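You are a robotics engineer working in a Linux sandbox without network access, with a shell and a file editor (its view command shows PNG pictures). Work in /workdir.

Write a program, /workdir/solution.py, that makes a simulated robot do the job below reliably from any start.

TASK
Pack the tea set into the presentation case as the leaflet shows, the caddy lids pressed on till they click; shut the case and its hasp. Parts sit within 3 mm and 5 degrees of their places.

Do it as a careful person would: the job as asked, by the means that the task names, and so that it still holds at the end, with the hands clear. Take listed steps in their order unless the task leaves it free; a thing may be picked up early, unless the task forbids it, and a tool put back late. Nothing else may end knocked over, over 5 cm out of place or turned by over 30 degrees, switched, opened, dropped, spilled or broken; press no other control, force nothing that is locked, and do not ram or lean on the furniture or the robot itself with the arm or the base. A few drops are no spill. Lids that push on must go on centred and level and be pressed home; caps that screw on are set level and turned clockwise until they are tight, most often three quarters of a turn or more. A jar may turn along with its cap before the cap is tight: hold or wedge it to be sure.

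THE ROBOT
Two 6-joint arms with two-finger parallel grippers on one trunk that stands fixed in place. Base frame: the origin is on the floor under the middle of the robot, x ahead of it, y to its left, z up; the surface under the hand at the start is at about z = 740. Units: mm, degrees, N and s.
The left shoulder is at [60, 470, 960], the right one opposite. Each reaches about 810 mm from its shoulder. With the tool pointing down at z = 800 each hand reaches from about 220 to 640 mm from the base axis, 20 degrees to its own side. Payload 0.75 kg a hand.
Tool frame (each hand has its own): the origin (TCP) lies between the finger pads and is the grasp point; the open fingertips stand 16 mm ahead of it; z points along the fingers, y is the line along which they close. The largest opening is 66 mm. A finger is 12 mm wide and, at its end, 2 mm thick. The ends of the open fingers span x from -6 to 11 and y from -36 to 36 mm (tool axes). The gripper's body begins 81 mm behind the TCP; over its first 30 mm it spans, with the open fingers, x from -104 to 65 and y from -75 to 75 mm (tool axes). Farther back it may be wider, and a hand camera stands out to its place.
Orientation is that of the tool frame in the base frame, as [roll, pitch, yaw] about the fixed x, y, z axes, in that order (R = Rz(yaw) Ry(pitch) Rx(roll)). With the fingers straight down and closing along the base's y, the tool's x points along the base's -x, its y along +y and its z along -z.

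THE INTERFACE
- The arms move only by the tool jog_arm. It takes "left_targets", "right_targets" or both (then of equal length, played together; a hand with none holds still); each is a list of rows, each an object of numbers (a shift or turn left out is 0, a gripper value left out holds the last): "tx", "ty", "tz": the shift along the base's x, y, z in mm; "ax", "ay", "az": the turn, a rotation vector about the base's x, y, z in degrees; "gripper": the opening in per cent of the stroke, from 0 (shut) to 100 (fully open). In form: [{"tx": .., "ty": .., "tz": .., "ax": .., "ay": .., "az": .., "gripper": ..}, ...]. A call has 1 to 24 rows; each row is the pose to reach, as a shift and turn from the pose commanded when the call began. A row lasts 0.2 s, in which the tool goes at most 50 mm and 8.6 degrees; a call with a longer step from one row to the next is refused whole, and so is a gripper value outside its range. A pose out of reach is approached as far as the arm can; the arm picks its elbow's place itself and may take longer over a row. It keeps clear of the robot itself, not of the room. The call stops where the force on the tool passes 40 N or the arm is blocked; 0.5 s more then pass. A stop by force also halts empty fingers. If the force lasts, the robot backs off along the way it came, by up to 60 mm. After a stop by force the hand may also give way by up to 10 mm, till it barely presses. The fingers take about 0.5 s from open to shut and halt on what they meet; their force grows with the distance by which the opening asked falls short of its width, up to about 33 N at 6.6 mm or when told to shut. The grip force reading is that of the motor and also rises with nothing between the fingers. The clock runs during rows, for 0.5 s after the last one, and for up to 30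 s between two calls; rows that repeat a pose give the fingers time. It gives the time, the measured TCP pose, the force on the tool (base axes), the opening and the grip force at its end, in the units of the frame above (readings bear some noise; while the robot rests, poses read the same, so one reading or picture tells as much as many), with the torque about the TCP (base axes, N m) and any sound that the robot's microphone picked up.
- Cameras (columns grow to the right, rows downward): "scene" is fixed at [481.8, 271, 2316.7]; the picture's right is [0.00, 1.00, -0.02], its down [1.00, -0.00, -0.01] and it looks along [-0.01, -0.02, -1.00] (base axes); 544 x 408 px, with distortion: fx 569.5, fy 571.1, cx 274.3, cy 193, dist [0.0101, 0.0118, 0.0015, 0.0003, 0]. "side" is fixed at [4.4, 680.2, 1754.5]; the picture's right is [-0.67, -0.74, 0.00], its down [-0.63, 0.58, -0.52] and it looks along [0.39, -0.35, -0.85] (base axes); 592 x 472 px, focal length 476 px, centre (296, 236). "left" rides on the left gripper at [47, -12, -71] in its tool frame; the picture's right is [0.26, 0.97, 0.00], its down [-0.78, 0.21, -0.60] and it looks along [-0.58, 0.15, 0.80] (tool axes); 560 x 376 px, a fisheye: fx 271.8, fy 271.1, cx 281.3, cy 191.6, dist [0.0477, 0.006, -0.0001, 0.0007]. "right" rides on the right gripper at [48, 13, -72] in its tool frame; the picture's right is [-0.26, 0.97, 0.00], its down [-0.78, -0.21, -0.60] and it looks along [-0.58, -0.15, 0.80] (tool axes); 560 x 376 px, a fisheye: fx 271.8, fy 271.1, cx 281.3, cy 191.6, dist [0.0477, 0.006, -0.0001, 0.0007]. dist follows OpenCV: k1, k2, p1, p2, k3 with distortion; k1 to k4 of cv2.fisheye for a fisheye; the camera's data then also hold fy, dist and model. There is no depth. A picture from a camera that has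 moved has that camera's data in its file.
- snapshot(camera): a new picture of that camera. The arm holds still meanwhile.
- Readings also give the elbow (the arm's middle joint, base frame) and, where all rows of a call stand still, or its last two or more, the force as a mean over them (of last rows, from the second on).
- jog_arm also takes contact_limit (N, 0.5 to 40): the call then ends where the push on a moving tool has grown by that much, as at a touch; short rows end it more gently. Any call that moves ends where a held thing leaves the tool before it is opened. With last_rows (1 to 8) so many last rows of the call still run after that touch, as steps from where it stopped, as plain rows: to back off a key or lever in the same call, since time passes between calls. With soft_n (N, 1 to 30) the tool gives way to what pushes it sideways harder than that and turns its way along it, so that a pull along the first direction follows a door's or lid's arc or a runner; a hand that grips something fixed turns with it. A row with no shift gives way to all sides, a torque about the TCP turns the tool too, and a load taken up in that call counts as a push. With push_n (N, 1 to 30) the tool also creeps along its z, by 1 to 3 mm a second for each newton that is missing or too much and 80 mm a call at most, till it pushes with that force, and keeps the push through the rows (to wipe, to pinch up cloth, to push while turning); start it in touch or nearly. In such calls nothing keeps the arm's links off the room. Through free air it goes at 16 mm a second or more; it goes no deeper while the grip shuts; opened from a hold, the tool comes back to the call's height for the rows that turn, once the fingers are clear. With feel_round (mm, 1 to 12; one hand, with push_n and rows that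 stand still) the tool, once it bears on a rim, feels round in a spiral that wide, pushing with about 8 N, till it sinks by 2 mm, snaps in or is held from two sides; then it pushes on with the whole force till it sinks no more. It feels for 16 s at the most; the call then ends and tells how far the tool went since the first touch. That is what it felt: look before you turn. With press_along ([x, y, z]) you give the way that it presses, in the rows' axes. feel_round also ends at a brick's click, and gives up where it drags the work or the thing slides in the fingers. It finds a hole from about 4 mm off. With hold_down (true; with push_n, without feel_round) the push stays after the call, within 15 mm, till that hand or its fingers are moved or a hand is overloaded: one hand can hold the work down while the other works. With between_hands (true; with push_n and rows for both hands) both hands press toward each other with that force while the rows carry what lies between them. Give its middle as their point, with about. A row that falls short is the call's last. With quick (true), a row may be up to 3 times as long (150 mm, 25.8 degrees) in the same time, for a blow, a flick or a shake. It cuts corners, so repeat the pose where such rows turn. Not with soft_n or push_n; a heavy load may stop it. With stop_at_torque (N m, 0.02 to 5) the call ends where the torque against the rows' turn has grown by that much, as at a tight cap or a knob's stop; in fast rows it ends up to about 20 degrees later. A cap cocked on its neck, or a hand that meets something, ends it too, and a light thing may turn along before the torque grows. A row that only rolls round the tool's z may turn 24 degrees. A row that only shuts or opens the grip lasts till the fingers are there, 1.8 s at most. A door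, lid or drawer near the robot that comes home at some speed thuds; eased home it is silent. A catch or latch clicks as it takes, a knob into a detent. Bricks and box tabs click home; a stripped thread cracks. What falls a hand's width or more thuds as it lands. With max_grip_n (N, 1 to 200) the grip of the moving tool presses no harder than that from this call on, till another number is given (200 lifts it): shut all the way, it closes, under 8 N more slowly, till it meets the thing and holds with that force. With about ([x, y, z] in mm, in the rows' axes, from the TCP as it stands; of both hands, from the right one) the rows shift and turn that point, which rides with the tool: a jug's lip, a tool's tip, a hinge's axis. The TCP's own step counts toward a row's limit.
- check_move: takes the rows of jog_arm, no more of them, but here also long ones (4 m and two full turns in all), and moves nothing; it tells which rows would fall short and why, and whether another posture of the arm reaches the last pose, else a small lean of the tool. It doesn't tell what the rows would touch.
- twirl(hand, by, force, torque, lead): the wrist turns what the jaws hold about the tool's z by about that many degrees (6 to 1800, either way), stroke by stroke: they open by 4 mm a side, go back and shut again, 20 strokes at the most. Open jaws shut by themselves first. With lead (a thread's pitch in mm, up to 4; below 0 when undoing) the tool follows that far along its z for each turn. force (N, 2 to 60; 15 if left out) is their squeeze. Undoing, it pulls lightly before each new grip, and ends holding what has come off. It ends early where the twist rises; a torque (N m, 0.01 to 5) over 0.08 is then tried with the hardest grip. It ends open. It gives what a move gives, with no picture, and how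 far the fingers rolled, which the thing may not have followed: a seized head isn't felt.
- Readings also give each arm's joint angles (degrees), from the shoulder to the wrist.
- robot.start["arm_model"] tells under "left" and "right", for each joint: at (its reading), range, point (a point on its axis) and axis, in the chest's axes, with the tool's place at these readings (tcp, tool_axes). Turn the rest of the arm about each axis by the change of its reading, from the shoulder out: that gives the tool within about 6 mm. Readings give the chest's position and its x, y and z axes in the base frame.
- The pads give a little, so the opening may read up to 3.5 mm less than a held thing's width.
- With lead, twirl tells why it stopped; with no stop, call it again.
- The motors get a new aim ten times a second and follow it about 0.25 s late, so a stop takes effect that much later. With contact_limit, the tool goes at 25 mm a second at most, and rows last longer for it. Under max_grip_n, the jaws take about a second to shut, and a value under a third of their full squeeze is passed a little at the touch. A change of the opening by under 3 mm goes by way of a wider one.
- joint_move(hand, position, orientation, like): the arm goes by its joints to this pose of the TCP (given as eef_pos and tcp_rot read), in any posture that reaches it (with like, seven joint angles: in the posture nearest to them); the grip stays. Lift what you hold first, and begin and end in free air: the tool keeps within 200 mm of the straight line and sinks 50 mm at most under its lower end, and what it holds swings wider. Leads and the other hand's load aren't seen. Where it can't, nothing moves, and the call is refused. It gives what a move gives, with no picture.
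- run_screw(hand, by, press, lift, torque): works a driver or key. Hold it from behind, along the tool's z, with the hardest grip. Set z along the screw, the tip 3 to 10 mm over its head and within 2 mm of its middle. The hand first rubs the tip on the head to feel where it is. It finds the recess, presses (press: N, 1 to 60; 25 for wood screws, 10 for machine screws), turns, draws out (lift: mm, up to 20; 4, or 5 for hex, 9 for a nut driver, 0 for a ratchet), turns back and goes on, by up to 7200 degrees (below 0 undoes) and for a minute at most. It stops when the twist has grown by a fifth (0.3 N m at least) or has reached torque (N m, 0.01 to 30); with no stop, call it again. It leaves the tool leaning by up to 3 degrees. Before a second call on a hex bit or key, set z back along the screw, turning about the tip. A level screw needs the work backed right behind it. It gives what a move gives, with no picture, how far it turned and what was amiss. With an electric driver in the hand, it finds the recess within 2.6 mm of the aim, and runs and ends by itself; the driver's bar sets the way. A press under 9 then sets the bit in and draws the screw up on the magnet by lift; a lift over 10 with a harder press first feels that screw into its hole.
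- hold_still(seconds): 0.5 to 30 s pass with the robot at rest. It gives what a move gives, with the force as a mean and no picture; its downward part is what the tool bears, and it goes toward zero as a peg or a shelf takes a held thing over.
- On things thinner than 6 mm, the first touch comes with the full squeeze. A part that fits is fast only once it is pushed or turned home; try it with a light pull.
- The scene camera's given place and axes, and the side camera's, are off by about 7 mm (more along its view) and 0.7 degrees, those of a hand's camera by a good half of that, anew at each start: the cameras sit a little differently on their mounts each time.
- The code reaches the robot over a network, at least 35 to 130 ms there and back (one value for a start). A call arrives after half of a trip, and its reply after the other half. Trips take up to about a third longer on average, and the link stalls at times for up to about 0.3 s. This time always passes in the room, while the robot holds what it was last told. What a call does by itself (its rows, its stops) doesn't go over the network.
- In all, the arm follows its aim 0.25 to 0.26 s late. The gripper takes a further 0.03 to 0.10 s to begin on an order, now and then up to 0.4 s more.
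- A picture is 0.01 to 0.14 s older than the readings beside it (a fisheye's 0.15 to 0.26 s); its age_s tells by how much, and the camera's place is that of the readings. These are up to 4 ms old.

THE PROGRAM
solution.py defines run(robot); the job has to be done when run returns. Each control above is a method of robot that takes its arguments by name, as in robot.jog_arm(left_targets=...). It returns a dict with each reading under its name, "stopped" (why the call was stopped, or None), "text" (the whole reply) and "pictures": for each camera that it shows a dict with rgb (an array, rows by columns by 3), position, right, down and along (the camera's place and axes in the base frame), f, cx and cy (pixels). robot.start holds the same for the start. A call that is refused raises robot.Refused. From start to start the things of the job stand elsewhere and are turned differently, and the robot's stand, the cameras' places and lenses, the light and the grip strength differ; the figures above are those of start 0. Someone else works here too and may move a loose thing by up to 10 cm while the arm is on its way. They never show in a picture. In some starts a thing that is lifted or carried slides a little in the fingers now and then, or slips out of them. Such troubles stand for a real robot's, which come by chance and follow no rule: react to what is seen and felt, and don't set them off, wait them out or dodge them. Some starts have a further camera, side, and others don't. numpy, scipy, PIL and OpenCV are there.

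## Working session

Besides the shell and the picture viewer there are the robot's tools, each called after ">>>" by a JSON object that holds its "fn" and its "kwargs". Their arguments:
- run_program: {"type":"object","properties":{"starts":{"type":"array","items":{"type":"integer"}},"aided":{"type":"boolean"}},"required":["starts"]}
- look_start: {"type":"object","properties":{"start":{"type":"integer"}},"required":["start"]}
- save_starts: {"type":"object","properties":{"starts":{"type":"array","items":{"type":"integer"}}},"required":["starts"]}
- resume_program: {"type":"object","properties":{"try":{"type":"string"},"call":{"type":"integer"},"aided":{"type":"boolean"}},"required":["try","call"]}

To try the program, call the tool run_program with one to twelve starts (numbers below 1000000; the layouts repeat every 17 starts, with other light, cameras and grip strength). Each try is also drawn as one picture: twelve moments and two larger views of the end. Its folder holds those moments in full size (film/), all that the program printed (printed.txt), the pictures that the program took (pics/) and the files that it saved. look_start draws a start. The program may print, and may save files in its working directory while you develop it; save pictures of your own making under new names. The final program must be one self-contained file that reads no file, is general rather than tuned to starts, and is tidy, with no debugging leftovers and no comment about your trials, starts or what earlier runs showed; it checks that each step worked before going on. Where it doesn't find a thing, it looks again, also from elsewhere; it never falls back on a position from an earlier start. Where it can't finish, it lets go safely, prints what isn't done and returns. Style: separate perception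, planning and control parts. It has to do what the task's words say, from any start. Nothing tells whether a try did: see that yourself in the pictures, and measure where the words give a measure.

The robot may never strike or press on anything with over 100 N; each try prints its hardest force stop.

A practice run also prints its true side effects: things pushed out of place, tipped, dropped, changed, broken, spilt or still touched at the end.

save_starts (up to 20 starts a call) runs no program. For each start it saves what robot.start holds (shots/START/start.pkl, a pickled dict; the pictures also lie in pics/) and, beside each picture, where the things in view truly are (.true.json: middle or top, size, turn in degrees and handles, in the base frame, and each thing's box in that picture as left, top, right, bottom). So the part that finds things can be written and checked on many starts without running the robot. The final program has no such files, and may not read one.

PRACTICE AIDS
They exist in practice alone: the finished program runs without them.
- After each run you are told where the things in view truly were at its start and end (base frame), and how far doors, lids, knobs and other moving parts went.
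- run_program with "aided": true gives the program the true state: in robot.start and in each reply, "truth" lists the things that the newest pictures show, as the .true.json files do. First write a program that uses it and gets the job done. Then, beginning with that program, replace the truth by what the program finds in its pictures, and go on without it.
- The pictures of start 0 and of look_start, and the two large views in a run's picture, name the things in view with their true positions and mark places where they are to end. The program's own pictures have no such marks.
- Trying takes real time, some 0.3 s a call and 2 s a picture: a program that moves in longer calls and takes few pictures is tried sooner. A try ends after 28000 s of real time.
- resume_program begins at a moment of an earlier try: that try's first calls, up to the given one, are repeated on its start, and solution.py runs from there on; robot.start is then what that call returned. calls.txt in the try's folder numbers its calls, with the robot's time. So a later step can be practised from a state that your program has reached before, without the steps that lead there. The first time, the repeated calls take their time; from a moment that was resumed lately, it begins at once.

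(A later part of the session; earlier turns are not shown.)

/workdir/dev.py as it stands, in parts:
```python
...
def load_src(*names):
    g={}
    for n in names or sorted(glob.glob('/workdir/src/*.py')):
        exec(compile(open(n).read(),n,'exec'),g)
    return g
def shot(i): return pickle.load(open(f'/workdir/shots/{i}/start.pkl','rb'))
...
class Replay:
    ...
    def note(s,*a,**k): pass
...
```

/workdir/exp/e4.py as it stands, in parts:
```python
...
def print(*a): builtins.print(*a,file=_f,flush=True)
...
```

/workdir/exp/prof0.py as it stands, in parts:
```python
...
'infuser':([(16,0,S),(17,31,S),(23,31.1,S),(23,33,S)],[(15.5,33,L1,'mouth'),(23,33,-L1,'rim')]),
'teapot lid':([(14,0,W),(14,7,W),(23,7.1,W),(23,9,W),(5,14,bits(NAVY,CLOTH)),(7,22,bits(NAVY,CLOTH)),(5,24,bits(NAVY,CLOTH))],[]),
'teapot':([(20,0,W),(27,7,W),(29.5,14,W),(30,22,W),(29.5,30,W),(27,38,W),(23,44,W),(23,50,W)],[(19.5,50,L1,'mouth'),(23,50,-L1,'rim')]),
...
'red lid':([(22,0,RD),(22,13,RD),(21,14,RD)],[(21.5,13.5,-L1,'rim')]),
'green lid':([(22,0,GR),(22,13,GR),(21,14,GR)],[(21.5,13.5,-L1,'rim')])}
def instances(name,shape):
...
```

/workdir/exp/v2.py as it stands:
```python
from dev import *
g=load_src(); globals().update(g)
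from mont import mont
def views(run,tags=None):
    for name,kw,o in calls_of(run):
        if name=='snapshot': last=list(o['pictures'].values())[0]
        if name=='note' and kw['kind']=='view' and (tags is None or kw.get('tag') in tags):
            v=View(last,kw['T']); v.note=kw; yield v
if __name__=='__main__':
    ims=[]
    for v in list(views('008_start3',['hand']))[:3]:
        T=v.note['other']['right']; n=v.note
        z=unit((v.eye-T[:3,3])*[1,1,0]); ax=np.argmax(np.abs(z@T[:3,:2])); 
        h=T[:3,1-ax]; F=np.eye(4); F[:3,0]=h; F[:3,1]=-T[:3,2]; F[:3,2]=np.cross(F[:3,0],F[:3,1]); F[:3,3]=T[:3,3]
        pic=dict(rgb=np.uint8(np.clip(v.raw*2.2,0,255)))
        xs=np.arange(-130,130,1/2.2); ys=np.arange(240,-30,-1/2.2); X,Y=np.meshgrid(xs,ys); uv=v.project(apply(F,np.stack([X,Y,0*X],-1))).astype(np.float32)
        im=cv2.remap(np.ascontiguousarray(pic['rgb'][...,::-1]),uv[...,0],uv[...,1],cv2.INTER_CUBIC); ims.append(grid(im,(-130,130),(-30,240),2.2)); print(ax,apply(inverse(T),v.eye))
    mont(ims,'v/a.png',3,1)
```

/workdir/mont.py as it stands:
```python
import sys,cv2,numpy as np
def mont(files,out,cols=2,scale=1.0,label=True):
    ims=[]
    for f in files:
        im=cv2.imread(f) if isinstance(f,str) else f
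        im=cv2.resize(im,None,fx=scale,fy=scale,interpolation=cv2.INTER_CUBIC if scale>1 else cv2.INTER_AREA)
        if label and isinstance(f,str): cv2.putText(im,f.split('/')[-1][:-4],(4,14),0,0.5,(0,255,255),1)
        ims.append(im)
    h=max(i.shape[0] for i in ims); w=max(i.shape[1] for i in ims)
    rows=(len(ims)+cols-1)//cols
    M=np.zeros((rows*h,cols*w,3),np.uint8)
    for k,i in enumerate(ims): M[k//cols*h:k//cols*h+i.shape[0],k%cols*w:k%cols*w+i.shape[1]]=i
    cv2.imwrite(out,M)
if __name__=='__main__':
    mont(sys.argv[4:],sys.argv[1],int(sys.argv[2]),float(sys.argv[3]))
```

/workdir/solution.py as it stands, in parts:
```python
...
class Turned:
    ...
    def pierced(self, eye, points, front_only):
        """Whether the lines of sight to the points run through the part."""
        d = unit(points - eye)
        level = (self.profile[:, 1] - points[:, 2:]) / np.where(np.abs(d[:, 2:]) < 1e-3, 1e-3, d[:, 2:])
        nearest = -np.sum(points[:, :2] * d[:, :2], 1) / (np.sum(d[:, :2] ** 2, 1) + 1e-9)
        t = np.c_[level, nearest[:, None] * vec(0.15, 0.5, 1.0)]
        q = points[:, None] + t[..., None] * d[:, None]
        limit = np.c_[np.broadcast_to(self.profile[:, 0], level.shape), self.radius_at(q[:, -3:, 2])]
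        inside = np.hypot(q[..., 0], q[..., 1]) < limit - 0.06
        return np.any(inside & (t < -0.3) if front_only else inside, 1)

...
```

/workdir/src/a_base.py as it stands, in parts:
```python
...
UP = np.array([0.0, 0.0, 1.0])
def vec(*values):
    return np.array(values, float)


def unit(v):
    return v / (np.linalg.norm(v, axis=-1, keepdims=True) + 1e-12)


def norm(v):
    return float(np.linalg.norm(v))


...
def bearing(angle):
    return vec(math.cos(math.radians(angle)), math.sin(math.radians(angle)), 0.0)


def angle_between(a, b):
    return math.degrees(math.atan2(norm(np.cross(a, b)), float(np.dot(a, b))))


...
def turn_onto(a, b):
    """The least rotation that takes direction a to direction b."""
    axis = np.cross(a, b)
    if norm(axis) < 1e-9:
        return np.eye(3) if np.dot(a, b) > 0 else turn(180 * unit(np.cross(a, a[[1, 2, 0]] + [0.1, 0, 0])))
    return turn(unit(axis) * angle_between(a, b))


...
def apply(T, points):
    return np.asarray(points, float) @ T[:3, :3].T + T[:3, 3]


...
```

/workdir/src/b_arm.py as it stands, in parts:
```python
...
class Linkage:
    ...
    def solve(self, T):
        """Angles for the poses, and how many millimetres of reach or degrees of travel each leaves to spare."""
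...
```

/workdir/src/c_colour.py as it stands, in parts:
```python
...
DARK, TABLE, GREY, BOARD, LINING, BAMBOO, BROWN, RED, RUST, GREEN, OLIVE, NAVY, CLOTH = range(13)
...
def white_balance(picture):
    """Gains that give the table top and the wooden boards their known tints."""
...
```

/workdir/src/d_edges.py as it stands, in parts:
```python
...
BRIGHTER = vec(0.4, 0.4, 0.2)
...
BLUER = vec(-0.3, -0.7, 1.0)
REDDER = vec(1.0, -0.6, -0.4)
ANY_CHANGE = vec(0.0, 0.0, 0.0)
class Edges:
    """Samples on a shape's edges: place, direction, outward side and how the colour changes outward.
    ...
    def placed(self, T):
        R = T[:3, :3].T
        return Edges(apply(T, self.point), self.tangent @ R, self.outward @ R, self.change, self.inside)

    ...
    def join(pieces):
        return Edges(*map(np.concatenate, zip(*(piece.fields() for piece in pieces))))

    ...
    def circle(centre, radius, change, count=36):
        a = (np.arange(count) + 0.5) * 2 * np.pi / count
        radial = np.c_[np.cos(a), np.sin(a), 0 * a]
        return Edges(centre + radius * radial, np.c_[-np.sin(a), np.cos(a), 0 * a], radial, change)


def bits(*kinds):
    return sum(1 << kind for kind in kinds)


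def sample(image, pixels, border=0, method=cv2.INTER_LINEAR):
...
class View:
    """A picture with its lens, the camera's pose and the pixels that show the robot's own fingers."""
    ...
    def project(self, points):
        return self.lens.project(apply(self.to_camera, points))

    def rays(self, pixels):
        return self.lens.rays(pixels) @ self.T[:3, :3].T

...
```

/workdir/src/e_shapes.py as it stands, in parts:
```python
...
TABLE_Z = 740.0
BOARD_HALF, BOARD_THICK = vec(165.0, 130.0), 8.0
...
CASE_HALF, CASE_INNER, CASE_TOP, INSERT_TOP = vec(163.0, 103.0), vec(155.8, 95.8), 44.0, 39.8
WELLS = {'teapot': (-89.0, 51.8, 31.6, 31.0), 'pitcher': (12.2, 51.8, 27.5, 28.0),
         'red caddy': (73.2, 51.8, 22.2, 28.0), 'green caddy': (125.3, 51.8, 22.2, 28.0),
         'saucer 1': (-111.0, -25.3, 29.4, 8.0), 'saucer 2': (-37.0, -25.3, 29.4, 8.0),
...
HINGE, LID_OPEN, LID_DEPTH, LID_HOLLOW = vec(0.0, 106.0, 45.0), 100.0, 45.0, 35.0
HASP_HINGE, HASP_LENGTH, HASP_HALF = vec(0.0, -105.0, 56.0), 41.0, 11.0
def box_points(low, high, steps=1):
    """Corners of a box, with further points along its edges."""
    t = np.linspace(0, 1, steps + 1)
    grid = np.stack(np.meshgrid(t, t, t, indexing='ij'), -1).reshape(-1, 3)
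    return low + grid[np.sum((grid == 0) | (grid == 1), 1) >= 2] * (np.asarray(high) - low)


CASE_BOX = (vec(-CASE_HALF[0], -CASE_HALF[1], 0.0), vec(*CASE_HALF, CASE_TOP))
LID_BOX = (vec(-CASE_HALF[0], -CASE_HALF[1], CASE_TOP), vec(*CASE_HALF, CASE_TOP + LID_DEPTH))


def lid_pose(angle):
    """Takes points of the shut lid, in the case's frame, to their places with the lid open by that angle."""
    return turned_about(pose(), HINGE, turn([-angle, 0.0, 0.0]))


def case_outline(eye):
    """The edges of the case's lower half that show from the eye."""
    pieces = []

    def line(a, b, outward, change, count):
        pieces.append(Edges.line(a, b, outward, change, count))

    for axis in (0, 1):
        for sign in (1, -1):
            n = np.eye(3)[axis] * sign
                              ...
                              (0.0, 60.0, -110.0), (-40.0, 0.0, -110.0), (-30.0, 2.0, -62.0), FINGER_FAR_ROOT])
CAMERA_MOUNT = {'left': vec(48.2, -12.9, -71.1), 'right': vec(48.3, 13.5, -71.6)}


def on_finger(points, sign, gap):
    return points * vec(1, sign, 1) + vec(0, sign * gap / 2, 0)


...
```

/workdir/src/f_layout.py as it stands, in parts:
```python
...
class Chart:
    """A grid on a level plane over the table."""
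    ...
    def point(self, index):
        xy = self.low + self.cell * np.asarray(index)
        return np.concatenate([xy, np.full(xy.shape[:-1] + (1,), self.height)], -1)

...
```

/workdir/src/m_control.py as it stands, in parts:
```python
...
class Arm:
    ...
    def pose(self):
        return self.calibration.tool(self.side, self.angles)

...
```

View /workdir/v/a.png

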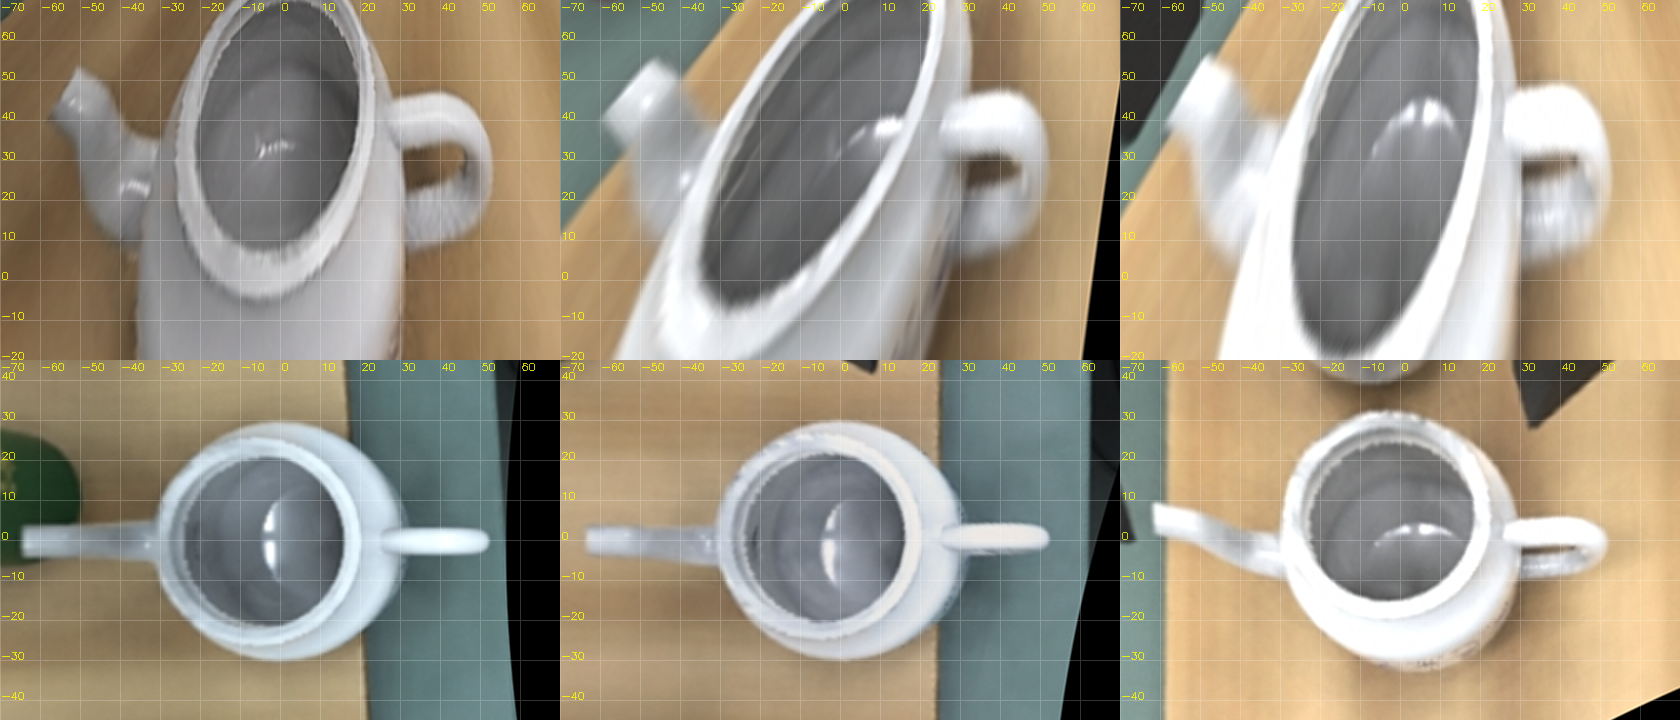

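```bash
cd /workdir; cat > src/e_turned.py <<'E'

# ======================================================================
# Shapes: the parts of the tea set. A part's frame lies in the middle of its foot, z along its axis.
# ======================================================================

CHINA, STEEL, WOOD, KNOB = bits(GREY), bits(GREY, DARK), bits(BROWN), bits(NAVY, CLOTH)
RED_PAINT, GREEN_PAINT = bits(RED, RUST), bits(GREEN, OLIVE)


class Turned:
    """A round part.

    profile: (radius, height, materials from there up) of its outside; rings: (radius, height, change of colour, kind)
    of further edges; tilts: how it can come to rest; grip: (height, depth in the fingers) at which it is held.
    """
    round = True

    def __init__(self, name, profile, rings, tilts, grip):
        self.name, self.rings, self.tilts, self.grip = name, rings, tilts, grip
        self.profile = np.array([row[:2] for row in profile], float)
        self.skins = np.array([row[2] for row in profile])
        self.radius, self.height = self.profile.max(0)
        self.foot = self.profile[0, 0]
        self.width = 2 * float(self.radius_at(grip[0]))
        self.middle = vec(0, 0, self.height / 2)
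        a = (np.arange(36) + 0.5) * 2 * np.pi / 36
        self.radial = np.c_[np.cos(a), np.sin(a), 0 * a]
        self.body = (self.profile[:, None, :1] * self.radial[::2] + self.profile[:, None, 1:] * UP).reshape(-1, 3)
        self.hulls = [self.body]

    def radius_at(self, heights):
        return np.interp(heights, self.profile[:, 1], self.profile[:, 0], left=0.0, right=0.0)

    def distance(self, points):
        h = points[..., 2]
        side = np.hypot(points[..., 0], points[..., 1]) - np.interp(h, self.profile[:, 1], self.profile[:, 0])
        end = np.maximum(-h, h - self.height)
        return np.hypot(np.maximum(side, 0), np.maximum(end, 0)) + np.minimum(np.maximum(side, end), 0)

    def pierced(self, eye, points, front_only):
        """Whether the lines of sight to the points run through the part."""
        d = unit(points - eye)
        level = (self.profile[:, 1] - points[:, 2:]) / np.where(np.abs(d[:, 2:]) < 1e-3, 1e-3, d[:, 2:])
        nearest = -np.sum(points[:, :2] * d[:, :2], 1) / (np.sum(d[:, :2] ** 2, 1) + 1e-9)
        t = np.c_[level, nearest[:, None] * vec(0.15, 0.5, 1.0)]
        q = points[:, None] + t[..., None] * d[:, None]
        limit = np.c_[np.broadcast_to(self.profile[:, 0], level.shape), self.radius_at(q[:, -3:, 2])]
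        inside = np.hypot(q[..., 0], q[..., 1]) < limit - 0.06
        return np.any(inside & (t < -0.3) if front_only else inside, 1)

    def silhouette(self, eye):
        r, h = self.profile.T
        count = len(self.radial)
        radial = np.tile(self.radial, (len(r), 1))
        points = np.repeat(r, count)[:, None] * radial + np.repeat(h, count)[:, None] * UP
        pieces = [Edges(points, np.c_[-radial[:, 1], radial[:, 0], radial[:, 2]], radial, ANY_CHANGE,
                        np.repeat(self.skins | np.roll(self.skins, 1) * (h > 0), count))]
        away, toward = math.hypot(eye[0], eye[1]) + 1e-6, math.atan2(eye[1], eye[0])
        for k in np.flatnonzero(np.diff(h) > 2.5):
            cosine = (r[k] + (eye[2] - h[k]) * (r[k + 1] - r[k]) / (h[k + 1] - h[k])) / away
            for sign in (1, -1) if abs(cosine) < 1 else ():
                out = bearing(math.degrees(toward + sign * math.acos(cosine)))
                a, b = r[k] * out + h[k] * UP, r[k + 1] * out + h[k + 1] * UP
                seen = math.sqrt(max(norm(b - a) ** 2 - float((b - a) @ unit(a - eye)) ** 2, 0.0))
                if seen > 2.1:
                    pieces.append(Edges.line(a, b, out, ANY_CHANGE, round(seen / 4), self.skins[k]))
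        edges = Edges.join(pieces)
        edges = edges[~self.pierced(eye, edges.point, False)]
        outward = unit(np.cross(edges.tangent, edges.point - eye))
        from_axis = edges.point - UP * np.clip(edges.point[:, 2:], 1.0, self.height - 1.0)
        sign = np.sign(np.sum(outward * from_axis, 1))
        return Edges(edges.point, edges.tangent, outward * sign[:, None], ANY_CHANGE, edges.inside)

    def outline(self, eye):
        pieces = [self.silhouette(eye)]
        for radius, height, change, kind in self.rings:
            ring = Edges.circle(height * UP, radius, change, 28)
            if kind == 'mouth':
                opening = ring.point + (eye - ring.point) * (self.height - height) / max(eye[2] - height, 1e-3)
                clear = np.hypot(opening[:, 0], opening[:, 1]) < self.profile[-1, 0] - 1.5
                pieces.append(ring[clear & (eye[2] > height + 15)])
            elif kind == 'knob':
                pieces.append(ball_edges(eye, height * UP, radius, change))
            else:
                facing = np.sum(ring.outward * unit(eye - ring.point), 1) > 0.25
                keep = facing & ~self.pierced(eye, ring.point, True) & ((eye[2] > height + 15) | (kind == 'band'))
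                pieces.append(Edges(ring.point, ring.tangent, -UP, change)[keep])
        return Edges.join(pieces)


def ball_edges(eye, centre, radius, change):
    """The outline of a ball on a lid, as far as the lid does not hide it."""
    edges = Edges.circle(np.zeros(3), radius, change, 12).placed(pose(centre, turn_onto(UP, unit(eye - centre))))
    return edges[(edges.point[:, 2] > centre[2] - 0.6 * radius) & (eye[2] > centre[2])]


class Teapot(Turned):
    """A round body with a spout toward -x and a handle toward +x; these are (x, height, radius) along their middles."""
    round = False
    TUBES = (np.array([(-32, 19.5, 5.4), (-41, 23, 5.0), (-46, 33, 4.3), (-49, 41, 3.9), (-55, 46.5, 3.6)]),
             np.array([(29, 38.5, 3.2), (38, 40, 3.2), (46, 35, 3.2), (48.6, 27, 3.2), (46, 19, 3.2), (39, 15, 3.2),
                       (32, 14, 3.2)]))
    TUBE_BOX = (vec(-58.0, -5.5, 11.0), vec(52.0, 5.5, 49.0))

    def __init__(self, *args):
        super().__init__(*args)
        self.hulls = [self.body, box_points(*self.TUBE_BOX)]

    def distance(self, points):
        return np.minimum(super().distance(points), box_distance(points, *self.TUBE_BOX))

    def outline(self, eye):
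        pieces = []
        for tube in self.TUBES:
            knots = np.insert(tube, 1, 0.0, 1)
            samples = np.concatenate([knots[:-1] + t * np.diff(knots, axis=0) for t in (0.25, 0.75)])
            along = np.tile(unit(np.diff(knots[:, :3], axis=0)), (2, 1))
            across = unit(np.cross(along, samples[:, :3] - eye))
            pieces += [Edges(samples[:, :3] + side * samples[:, 3:], along, side, ANY_CHANGE, CHINA)
                       for side in (across, -across)]
        tubes = Edges.join(pieces)
        return Edges.join([super().outline(eye), tubes[~self.pierced(eye, tubes.point, False)]])


class Scoop:
    """A trough along x, open at both ends."""
    name, round, tilts, grip = 'scoop', False, (0,), (7.0, 12.0)
    half_length, radius, inner, height, foot = 55.0, 12.8, 10.3, 10.0, 6.0
    width, middle = 2 * radius, vec(0, 0, height / 2)

    def __init__(self):
        self.box = vec(-self.half_length, -self.radius, 0.0), vec(self.half_length, self.radius, self.height)
        self.body = box_points(*self.box, 6)
        self.hulls = [self.body]

    def distance(self, points):
        return box_distance(points, *self.box)

    def outline(self, eye):
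        pieces = []
        for sign in (1, -1):
            for y, change in ((self.radius, -BRIGHTER), (self.inner, BRIGHTER)):
                end = vec(self.half_length - 3, sign * y, self.height)
                pieces.append(Edges.line(end * vec(-1, 1, 1), end, vec(0, sign, 0), change, 16))
            end = vec(sign * self.half_length, self.foot, 2.0)
            pieces.append(Edges.line(end * vec(1, -1, 1), end, vec(sign, 0, 0), ANY_CHANGE, 6))
        return Edges.join(pieces)


def caddy(name, paint, change):
    return Turned(name, [(20.8, 0, paint), (21.0, 44, paint), (19.5, 44.1, STEEL), (19.3, 56.5, STEEL), (18.2, 58, STEEL)],
                  [(18.4, 58, -BRIGHTER, 'rim'), (21.0, 43.2, change, 'band')], (0, 90, 180), (37.0, 8.0))


def caddy_lid(name, paint):
    return Turned(name, [(21.2, 0, paint), (21.4, 13.1, paint), (20.7, 14, paint)],
                  [(21.0, 13.6, -BRIGHTER, 'rim')], (0,), (7.5, 11.0))


TEAPOT = Teapot('teapot', [(r, h, CHINA) for r, h in ((20, 0), (26.7, 7), (29.8, 14), (30, 22), (30, 30), (28.9, 38),
                                                       (23, 44), (23, 50))],
                [(19.5, 50, BRIGHTER, 'mouth'), (23, 50, -BRIGHTER, 'rim')], (0,), (32.0, 12.0))
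PITCHER = Turned('pitcher', [(r, h, CHINA) for r, h in ((17.7, 0), (17.7, 3), (25.6, 10.9), (25.8, 49), (25.8, 50))],
                 [(22.8, 50, BRIGHTER, 'mouth'), (25.9, 49.6, -BRIGHTER, 'rim')], (0, 90, 180), (38.0, 8.0))
INFUSER = Turned('infuser', [(r, h, STEEL) for r, h in ((16, 0), (17, 31), (22.8, 31.1), (23, 33))],
                 [(15.7, 33, BRIGHTER, 'mouth'), (23, 33, -BRIGHTER, 'rim')], (0, 78, 180), (32.0, 11.0))
SIEVE = Turned('sieve', [(r, h, CHINA) for r, h in ((18, 0), (21.5, 7), (27.2, 12), (28.1, 18), (28, 19))],
               [(25.4, 19, BRIGHTER, 'mouth'), (28, 18.6, -BRIGHTER, 'rim')], (0, 180), (16.0, 9.0))
POT_LID = Turned('teapot lid', [(14, 0, CHINA), (14, 7, CHINA), (22.7, 7.1, CHINA), (23.1, 8.9, CHINA),
                                (5, 14, KNOB), (6.5, 19.5, KNOB), (4.5, 23.5, KNOB)],
                 [(6.0, 19.0, -BLUER, 'knob')], (0, 38), (19.5, 12.0))
RED_CADDY, GREEN_CADDY = caddy('red caddy', RED_PAINT, REDDER), caddy('green caddy', GREEN_PAINT, vec(-0.6, 1, -0.4))
RED_LID, GREEN_LID = caddy_lid('red lid', RED_PAINT), caddy_lid('green lid', GREEN_PAINT)
SAUCER = Turned('saucer', [(27.6, 0, WOOD), (28.1, 13.2, WOOD), (27.9, 13.8, WOOD)],
                [(14.5, 4.8, ANY_CHANGE, 'mouth'), (28, 13.5, -BRIGHTER, 'rim')], (0,), (10.0, 12.0))
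CUP = Turned('cup', [(r, h, CHINA) for r, h in ((12.3, 0), (12.3, 3), (16.5, 7.1), (20.8, 14), (22.9, 23), (25, 33.5),
                                                (24.9, 34))],
             [(22.6, 34, BRIGHTER, 'mouth'), (25, 33.6, -BRIGHTER, 'rim')], (0, 63, 180), (32.5, 7.0))
SCOOP = Scoop()

TEA_SET = {TEAPOT: 1, PITCHER: 1, INFUSER: 1, SIEVE: 1, POT_LID: 1, RED_CADDY: 1, GREEN_CADDY: 1, RED_LID: 1,
           GREEN_LID: 1, SAUCER: 4, CUP: 4, SCOOP: 1}


class Part:
    """One thing of the set, at a pose."""

    def __init__(self, shape, T):
        self.shape, self.T = shape, T

    @property
    def middle(self):
        return apply(self.T, self.shape.middle)

    @property
    def tilt(self):
        return angle_between(self.T[:3, 2], UP)

    def hulls(self):
        return [apply(self.T, hull) for hull in self.shape.hulls]
E
python3 - <<'E'
s=open('/workdir/src/e_shapes.py').read()
s=s.replace('''CASE_BOX = (''','''def box_distance(points, low, high):
    d = np.maximum(low - points, points - high)
    return np.linalg.norm(np.maximum(d, 0.0), axis=-1) + np.minimum(d.max(-1), 0.0)


CASE_BOX = (''')
s=s.replace('''LID_BOX = (vec(-CASE_HALF[0], -CASE_HALF[1], CASE_TOP), vec(*CASE_HALF, CASE_TOP + LID_DEPTH))
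''','''LID_BOX = (vec(-CASE_HALF[0], -CASE_HALF[1], CASE_TOP), vec(*CASE_HALF, CASE_TOP + LID_DEPTH))
HASP_BOX = (HASP_HINGE - vec(HASP_HALF, HASP_LENGTH, 5.0), HASP_HINGE + vec(HASP_HALF, 0.0, 3.0))


def case_distance(points):
    hollow = box_distance(points, vec(*-CASE_INNER, INSERT_TOP), vec(*CASE_INNER, 200.0))
    return np.maximum(box_distance(points, *CASE_BOX), -hollow)


def lid_distance(points):
    hollow = box_distance(points, vec(*-CASE_INNER, -200.0), vec(*CASE_INNER, CASE_TOP + LID_HOLLOW))
    return np.minimum(np.maximum(box_distance(points, *LID_BOX), -hollow), box_distance(points, *HASP_BOX))


def board_distance(points):
    return box_distance(points, vec(*-BOARD_HALF, -20.0), vec(*BOARD_HALF, BOARD_THICK))
''')
s=s.replace('''CAMERA_MOUNT = {'left': vec(48.2, -12.9, -71.1), 'right': vec(48.3, 13.5, -71.6)}
''','''
# Sections of a finger (z, least and most x, inner and outer y), and boxes of the hand's body.
FINGER_SECTIONS = np.array([(16, -1.2, 8.6, 0, 2.4), (8, -4.5, 10, 0.3, 5), (0, -7.5, 11, 0.5, 8), (-10, -12, 13.5, 1, 12),
                            (-21, -17.5, 16, 2, 16), (-33, -24, 19, 3, 20), (-46, -31, 22, 4, 25), (-64, -23, 17, 4, 25)])
HAND_BOXES = [((-22, -77, -97), (18, 77, -74), 7), ((-120, -24, -138), (-66, 24, -95), 2),
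              ((18, -25, -90), (60, 25, -70), 2), ((-45, -25, -135), (12, 25, -97), 1)]
PAD_X = 3.0
''')
s+='''

def hand_balls(gap):
    """Points on the hand with the room (mm) that each needs."""
    finger = np.array([(x, y, z, 0.06 * (16 - z)) for z, low, high, inner, outer in FINGER_SECTIONS
                       for x, y in ((low, inner), (high, inner), (low, outer), (high, outer))])
    balls = [np.c_[on_finger(finger[:, :3], sign, gap), finger[:, 3]] for sign in (1, -1)]
    for low, high, steps in HAND_BOXES:
        balls.append([(x, y, z, 7.0) for x in np.linspace(low[0], high[0], 2 + (steps == 2))
                      for y in np.linspace(low[1], high[1], steps + 1) for z in (low[2], high[2])])
    return np.vstack(balls + [[(-8, 0, -150, 48), (0, 0, -200, 48)]])
'''
open('/workdir/src/e_shapes.py','w').write(s)
s=open('/workdir/src/f_layout.py').read()
s+='''

def spot_leaflet(view):
    """The corners of the largest bright, grey patch on the table in an overhead view, or None."""
    chart = Chart(view, TABLE_Z)
    brightness = sample(view.image @ np.float32(BRIGHTER), view.project(chart.points))
    table = np.median(brightness[chart.labels == TABLE])
    paper = np.uint8((chart.labels == GREY) & (brightness > 1.35 * table) & (chart.points[..., 0] > 550))
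    paper = cv2.morphologyEx(cv2.morphologyEx(paper, cv2.MORPH_CLOSE, np.ones((3, 3))), cv2.MORPH_OPEN, np.ones((3, 3)))
    contours = cv2.findContours(paper, cv2.RETR_EXTERNAL, cv2.CHAIN_APPROX_SIMPLE)[0]
    hulls = [cv2.convexHull(contour) for contour in contours]
    hulls = [hull for hull in hulls if cv2.contourArea(hull) * chart.cell ** 2 > 25000]
    if not hulls:
        return None
    return chart.point(cv2.approxPolyDP(max(hulls, key=cv2.contourArea), 2.0, True)[:, 0, ::-1])
'''
open('/workdir/src/f_layout.py','w').write(s)
E
cat > exp/v3.py <<'E'
from dev import *
g=load_src(); globals().update(g)
from mont import mont
ims=[]
for i in range(17):
    S=shot(i); p=S['pictures']['scene']; v=View(p,None,white_balance(p)); L=spot_leaflet(v)
    im=np.ascontiguousarray(v.raw[...,::-1])
    if L is not None: cv2.polylines(im,[np.int32(v.project(L))],True,(0,0,255),2)
    ims.append(im)
mont(ims,'v/a.png',5,.6)
E
./py exp/v3.py
```

```text
(no output)
```

View /workdir/v/a.png

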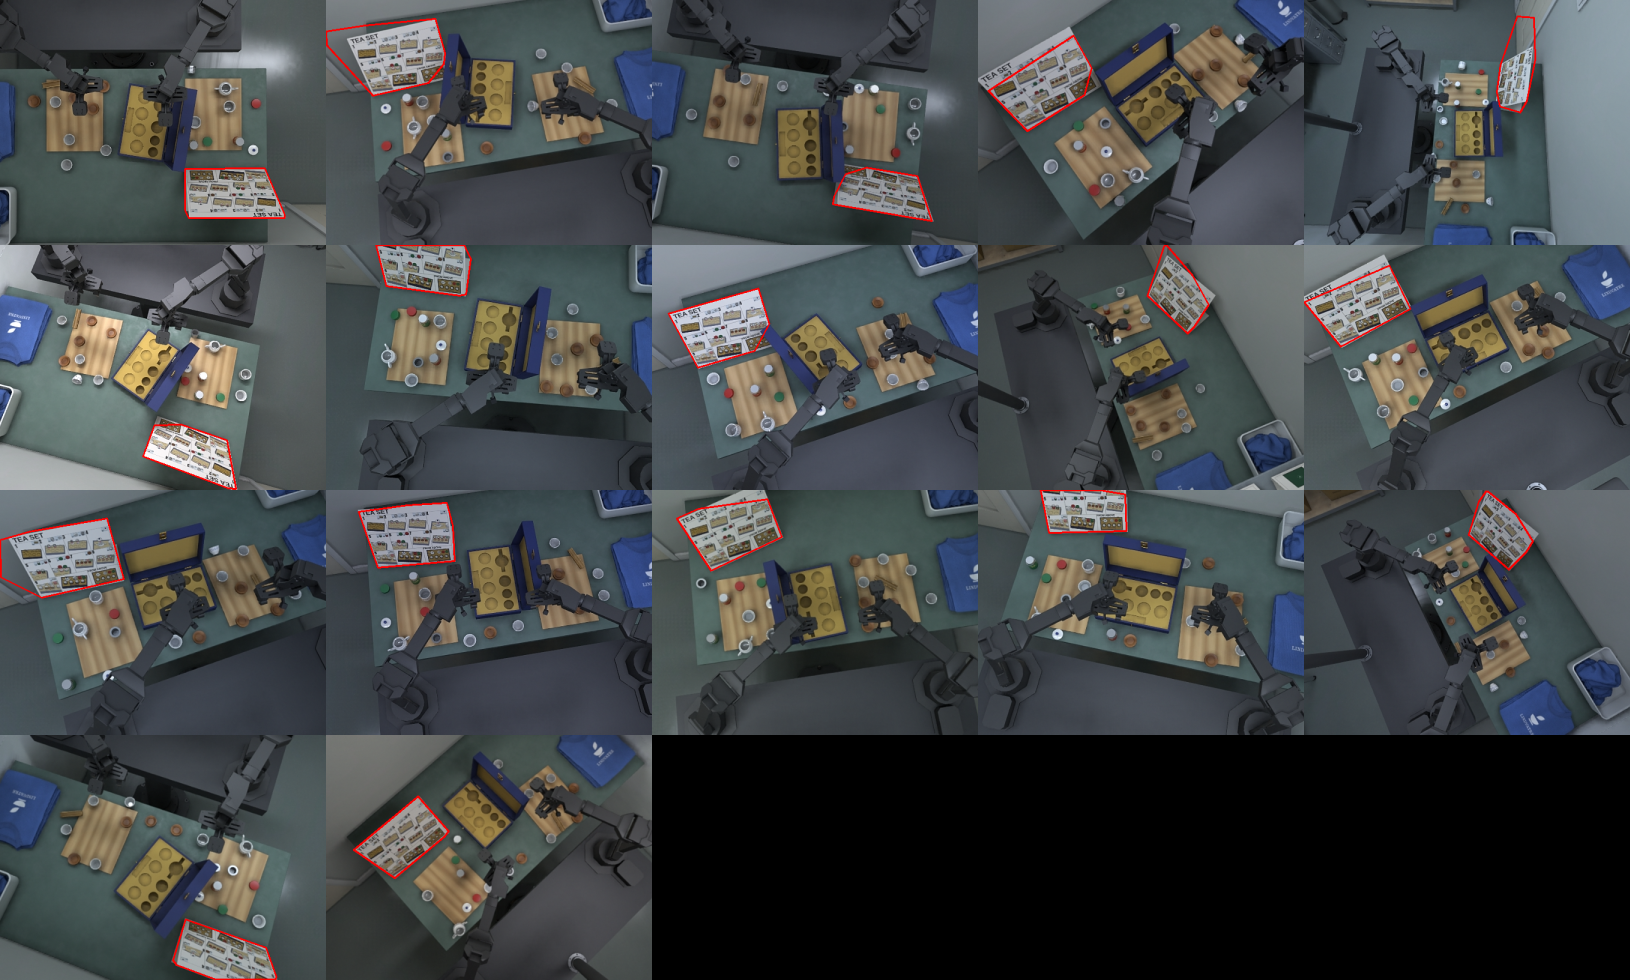

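```bash
cd /workdir; cat > exp/tri2.py <<'E'
from v2 import *
V=list(views('008_start3',['hand','shelf'])); print({k:T[:2,3] for k,T in V[-1].note['marks'].items()})
def tri(*px):
    A=np.zeros((3,3));b=np.zeros(3);L=[]
    for x,y in px:
        v=V[int(y//376)*3+int(x//560)]; d=v.rays(vec(x%560,y%376)); M=np.eye(3)-np.outer(d,d); A+=M; b+=M@v.eye; L.append((M,v.eye))
    p=np.linalg.solve(A,b); return p,np.round([norm(M@(p-e)) for M,e in L],1)
print(tri((290,1117),(190,303))); print(tri((303,1049),(203,281))); print(tri((1311,668),(315,1048)))
print(tri((292,833),(1267,441)))
E
./py exp/tri2.py
```

```text
{'case': array([529.31,  21.64]), 'board 0': array([511.79, 344.98]), 'board 1': array([ 514.08, -301.65])}
(array([   93.25, -1415.71,  1849.8 ]), array([123.1, 123.1]))
(array([426.73, 980.27, 715.26]), array([126.7, 126.7]))
(array([ 294.98, -487.07, 1099.51]), array([5.5, 5.5]))
(array([ 301.34, -776.81,  785.55]), array([1., 1.]))
```

```bash
cd /workdir; cat >> exp/tri2.py <<'E'
def cut(x,y,ax,val):
    v=V[int(y//376)*3+int(x//560)]; d=v.rays(vec(x%560,y%376)); return v.eye,v.eye+d*(val-v.eye[ax])/d[ax]
print(cut(290,1117,1,-675)); print(cut(190,303,1,-675)); print(cut(203,281,1,-675)); print(cut(178,367,1,-675)); print(cut(914,596,1,-675)); print(cut(1302,742,1,-675));print(cut(303,1049,1,-850))
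E
./py exp/tri2.py | tail -7
```

```text
(array([ 314.11, -290.91, 1027.54]), array([ 217.37, -675.  , 1268.64]))
(array([ 319.91,  346.61, 1080.62]), array([ 228.39, -675.  , 1590.96]))
(array([ 319.91,  346.61, 1080.62]), array([ 260.18, -675.  , 1483.64]))
(array([ 319.91,  346.61, 1080.62]), array([ 229.12, -675.  , 1921.92]))
(array([ 306.44, -248.45, 1037.38]), array([1129.16, -675.  , 1264.53]))
(array([ 318.75, -295.26, 1039.89]), array([ 212.89, -675.  , 1279.21]))
(array([ 314.11, -290.91, 1027.54]), array([ 232.23, -850.  , 1214.5 ]))
```

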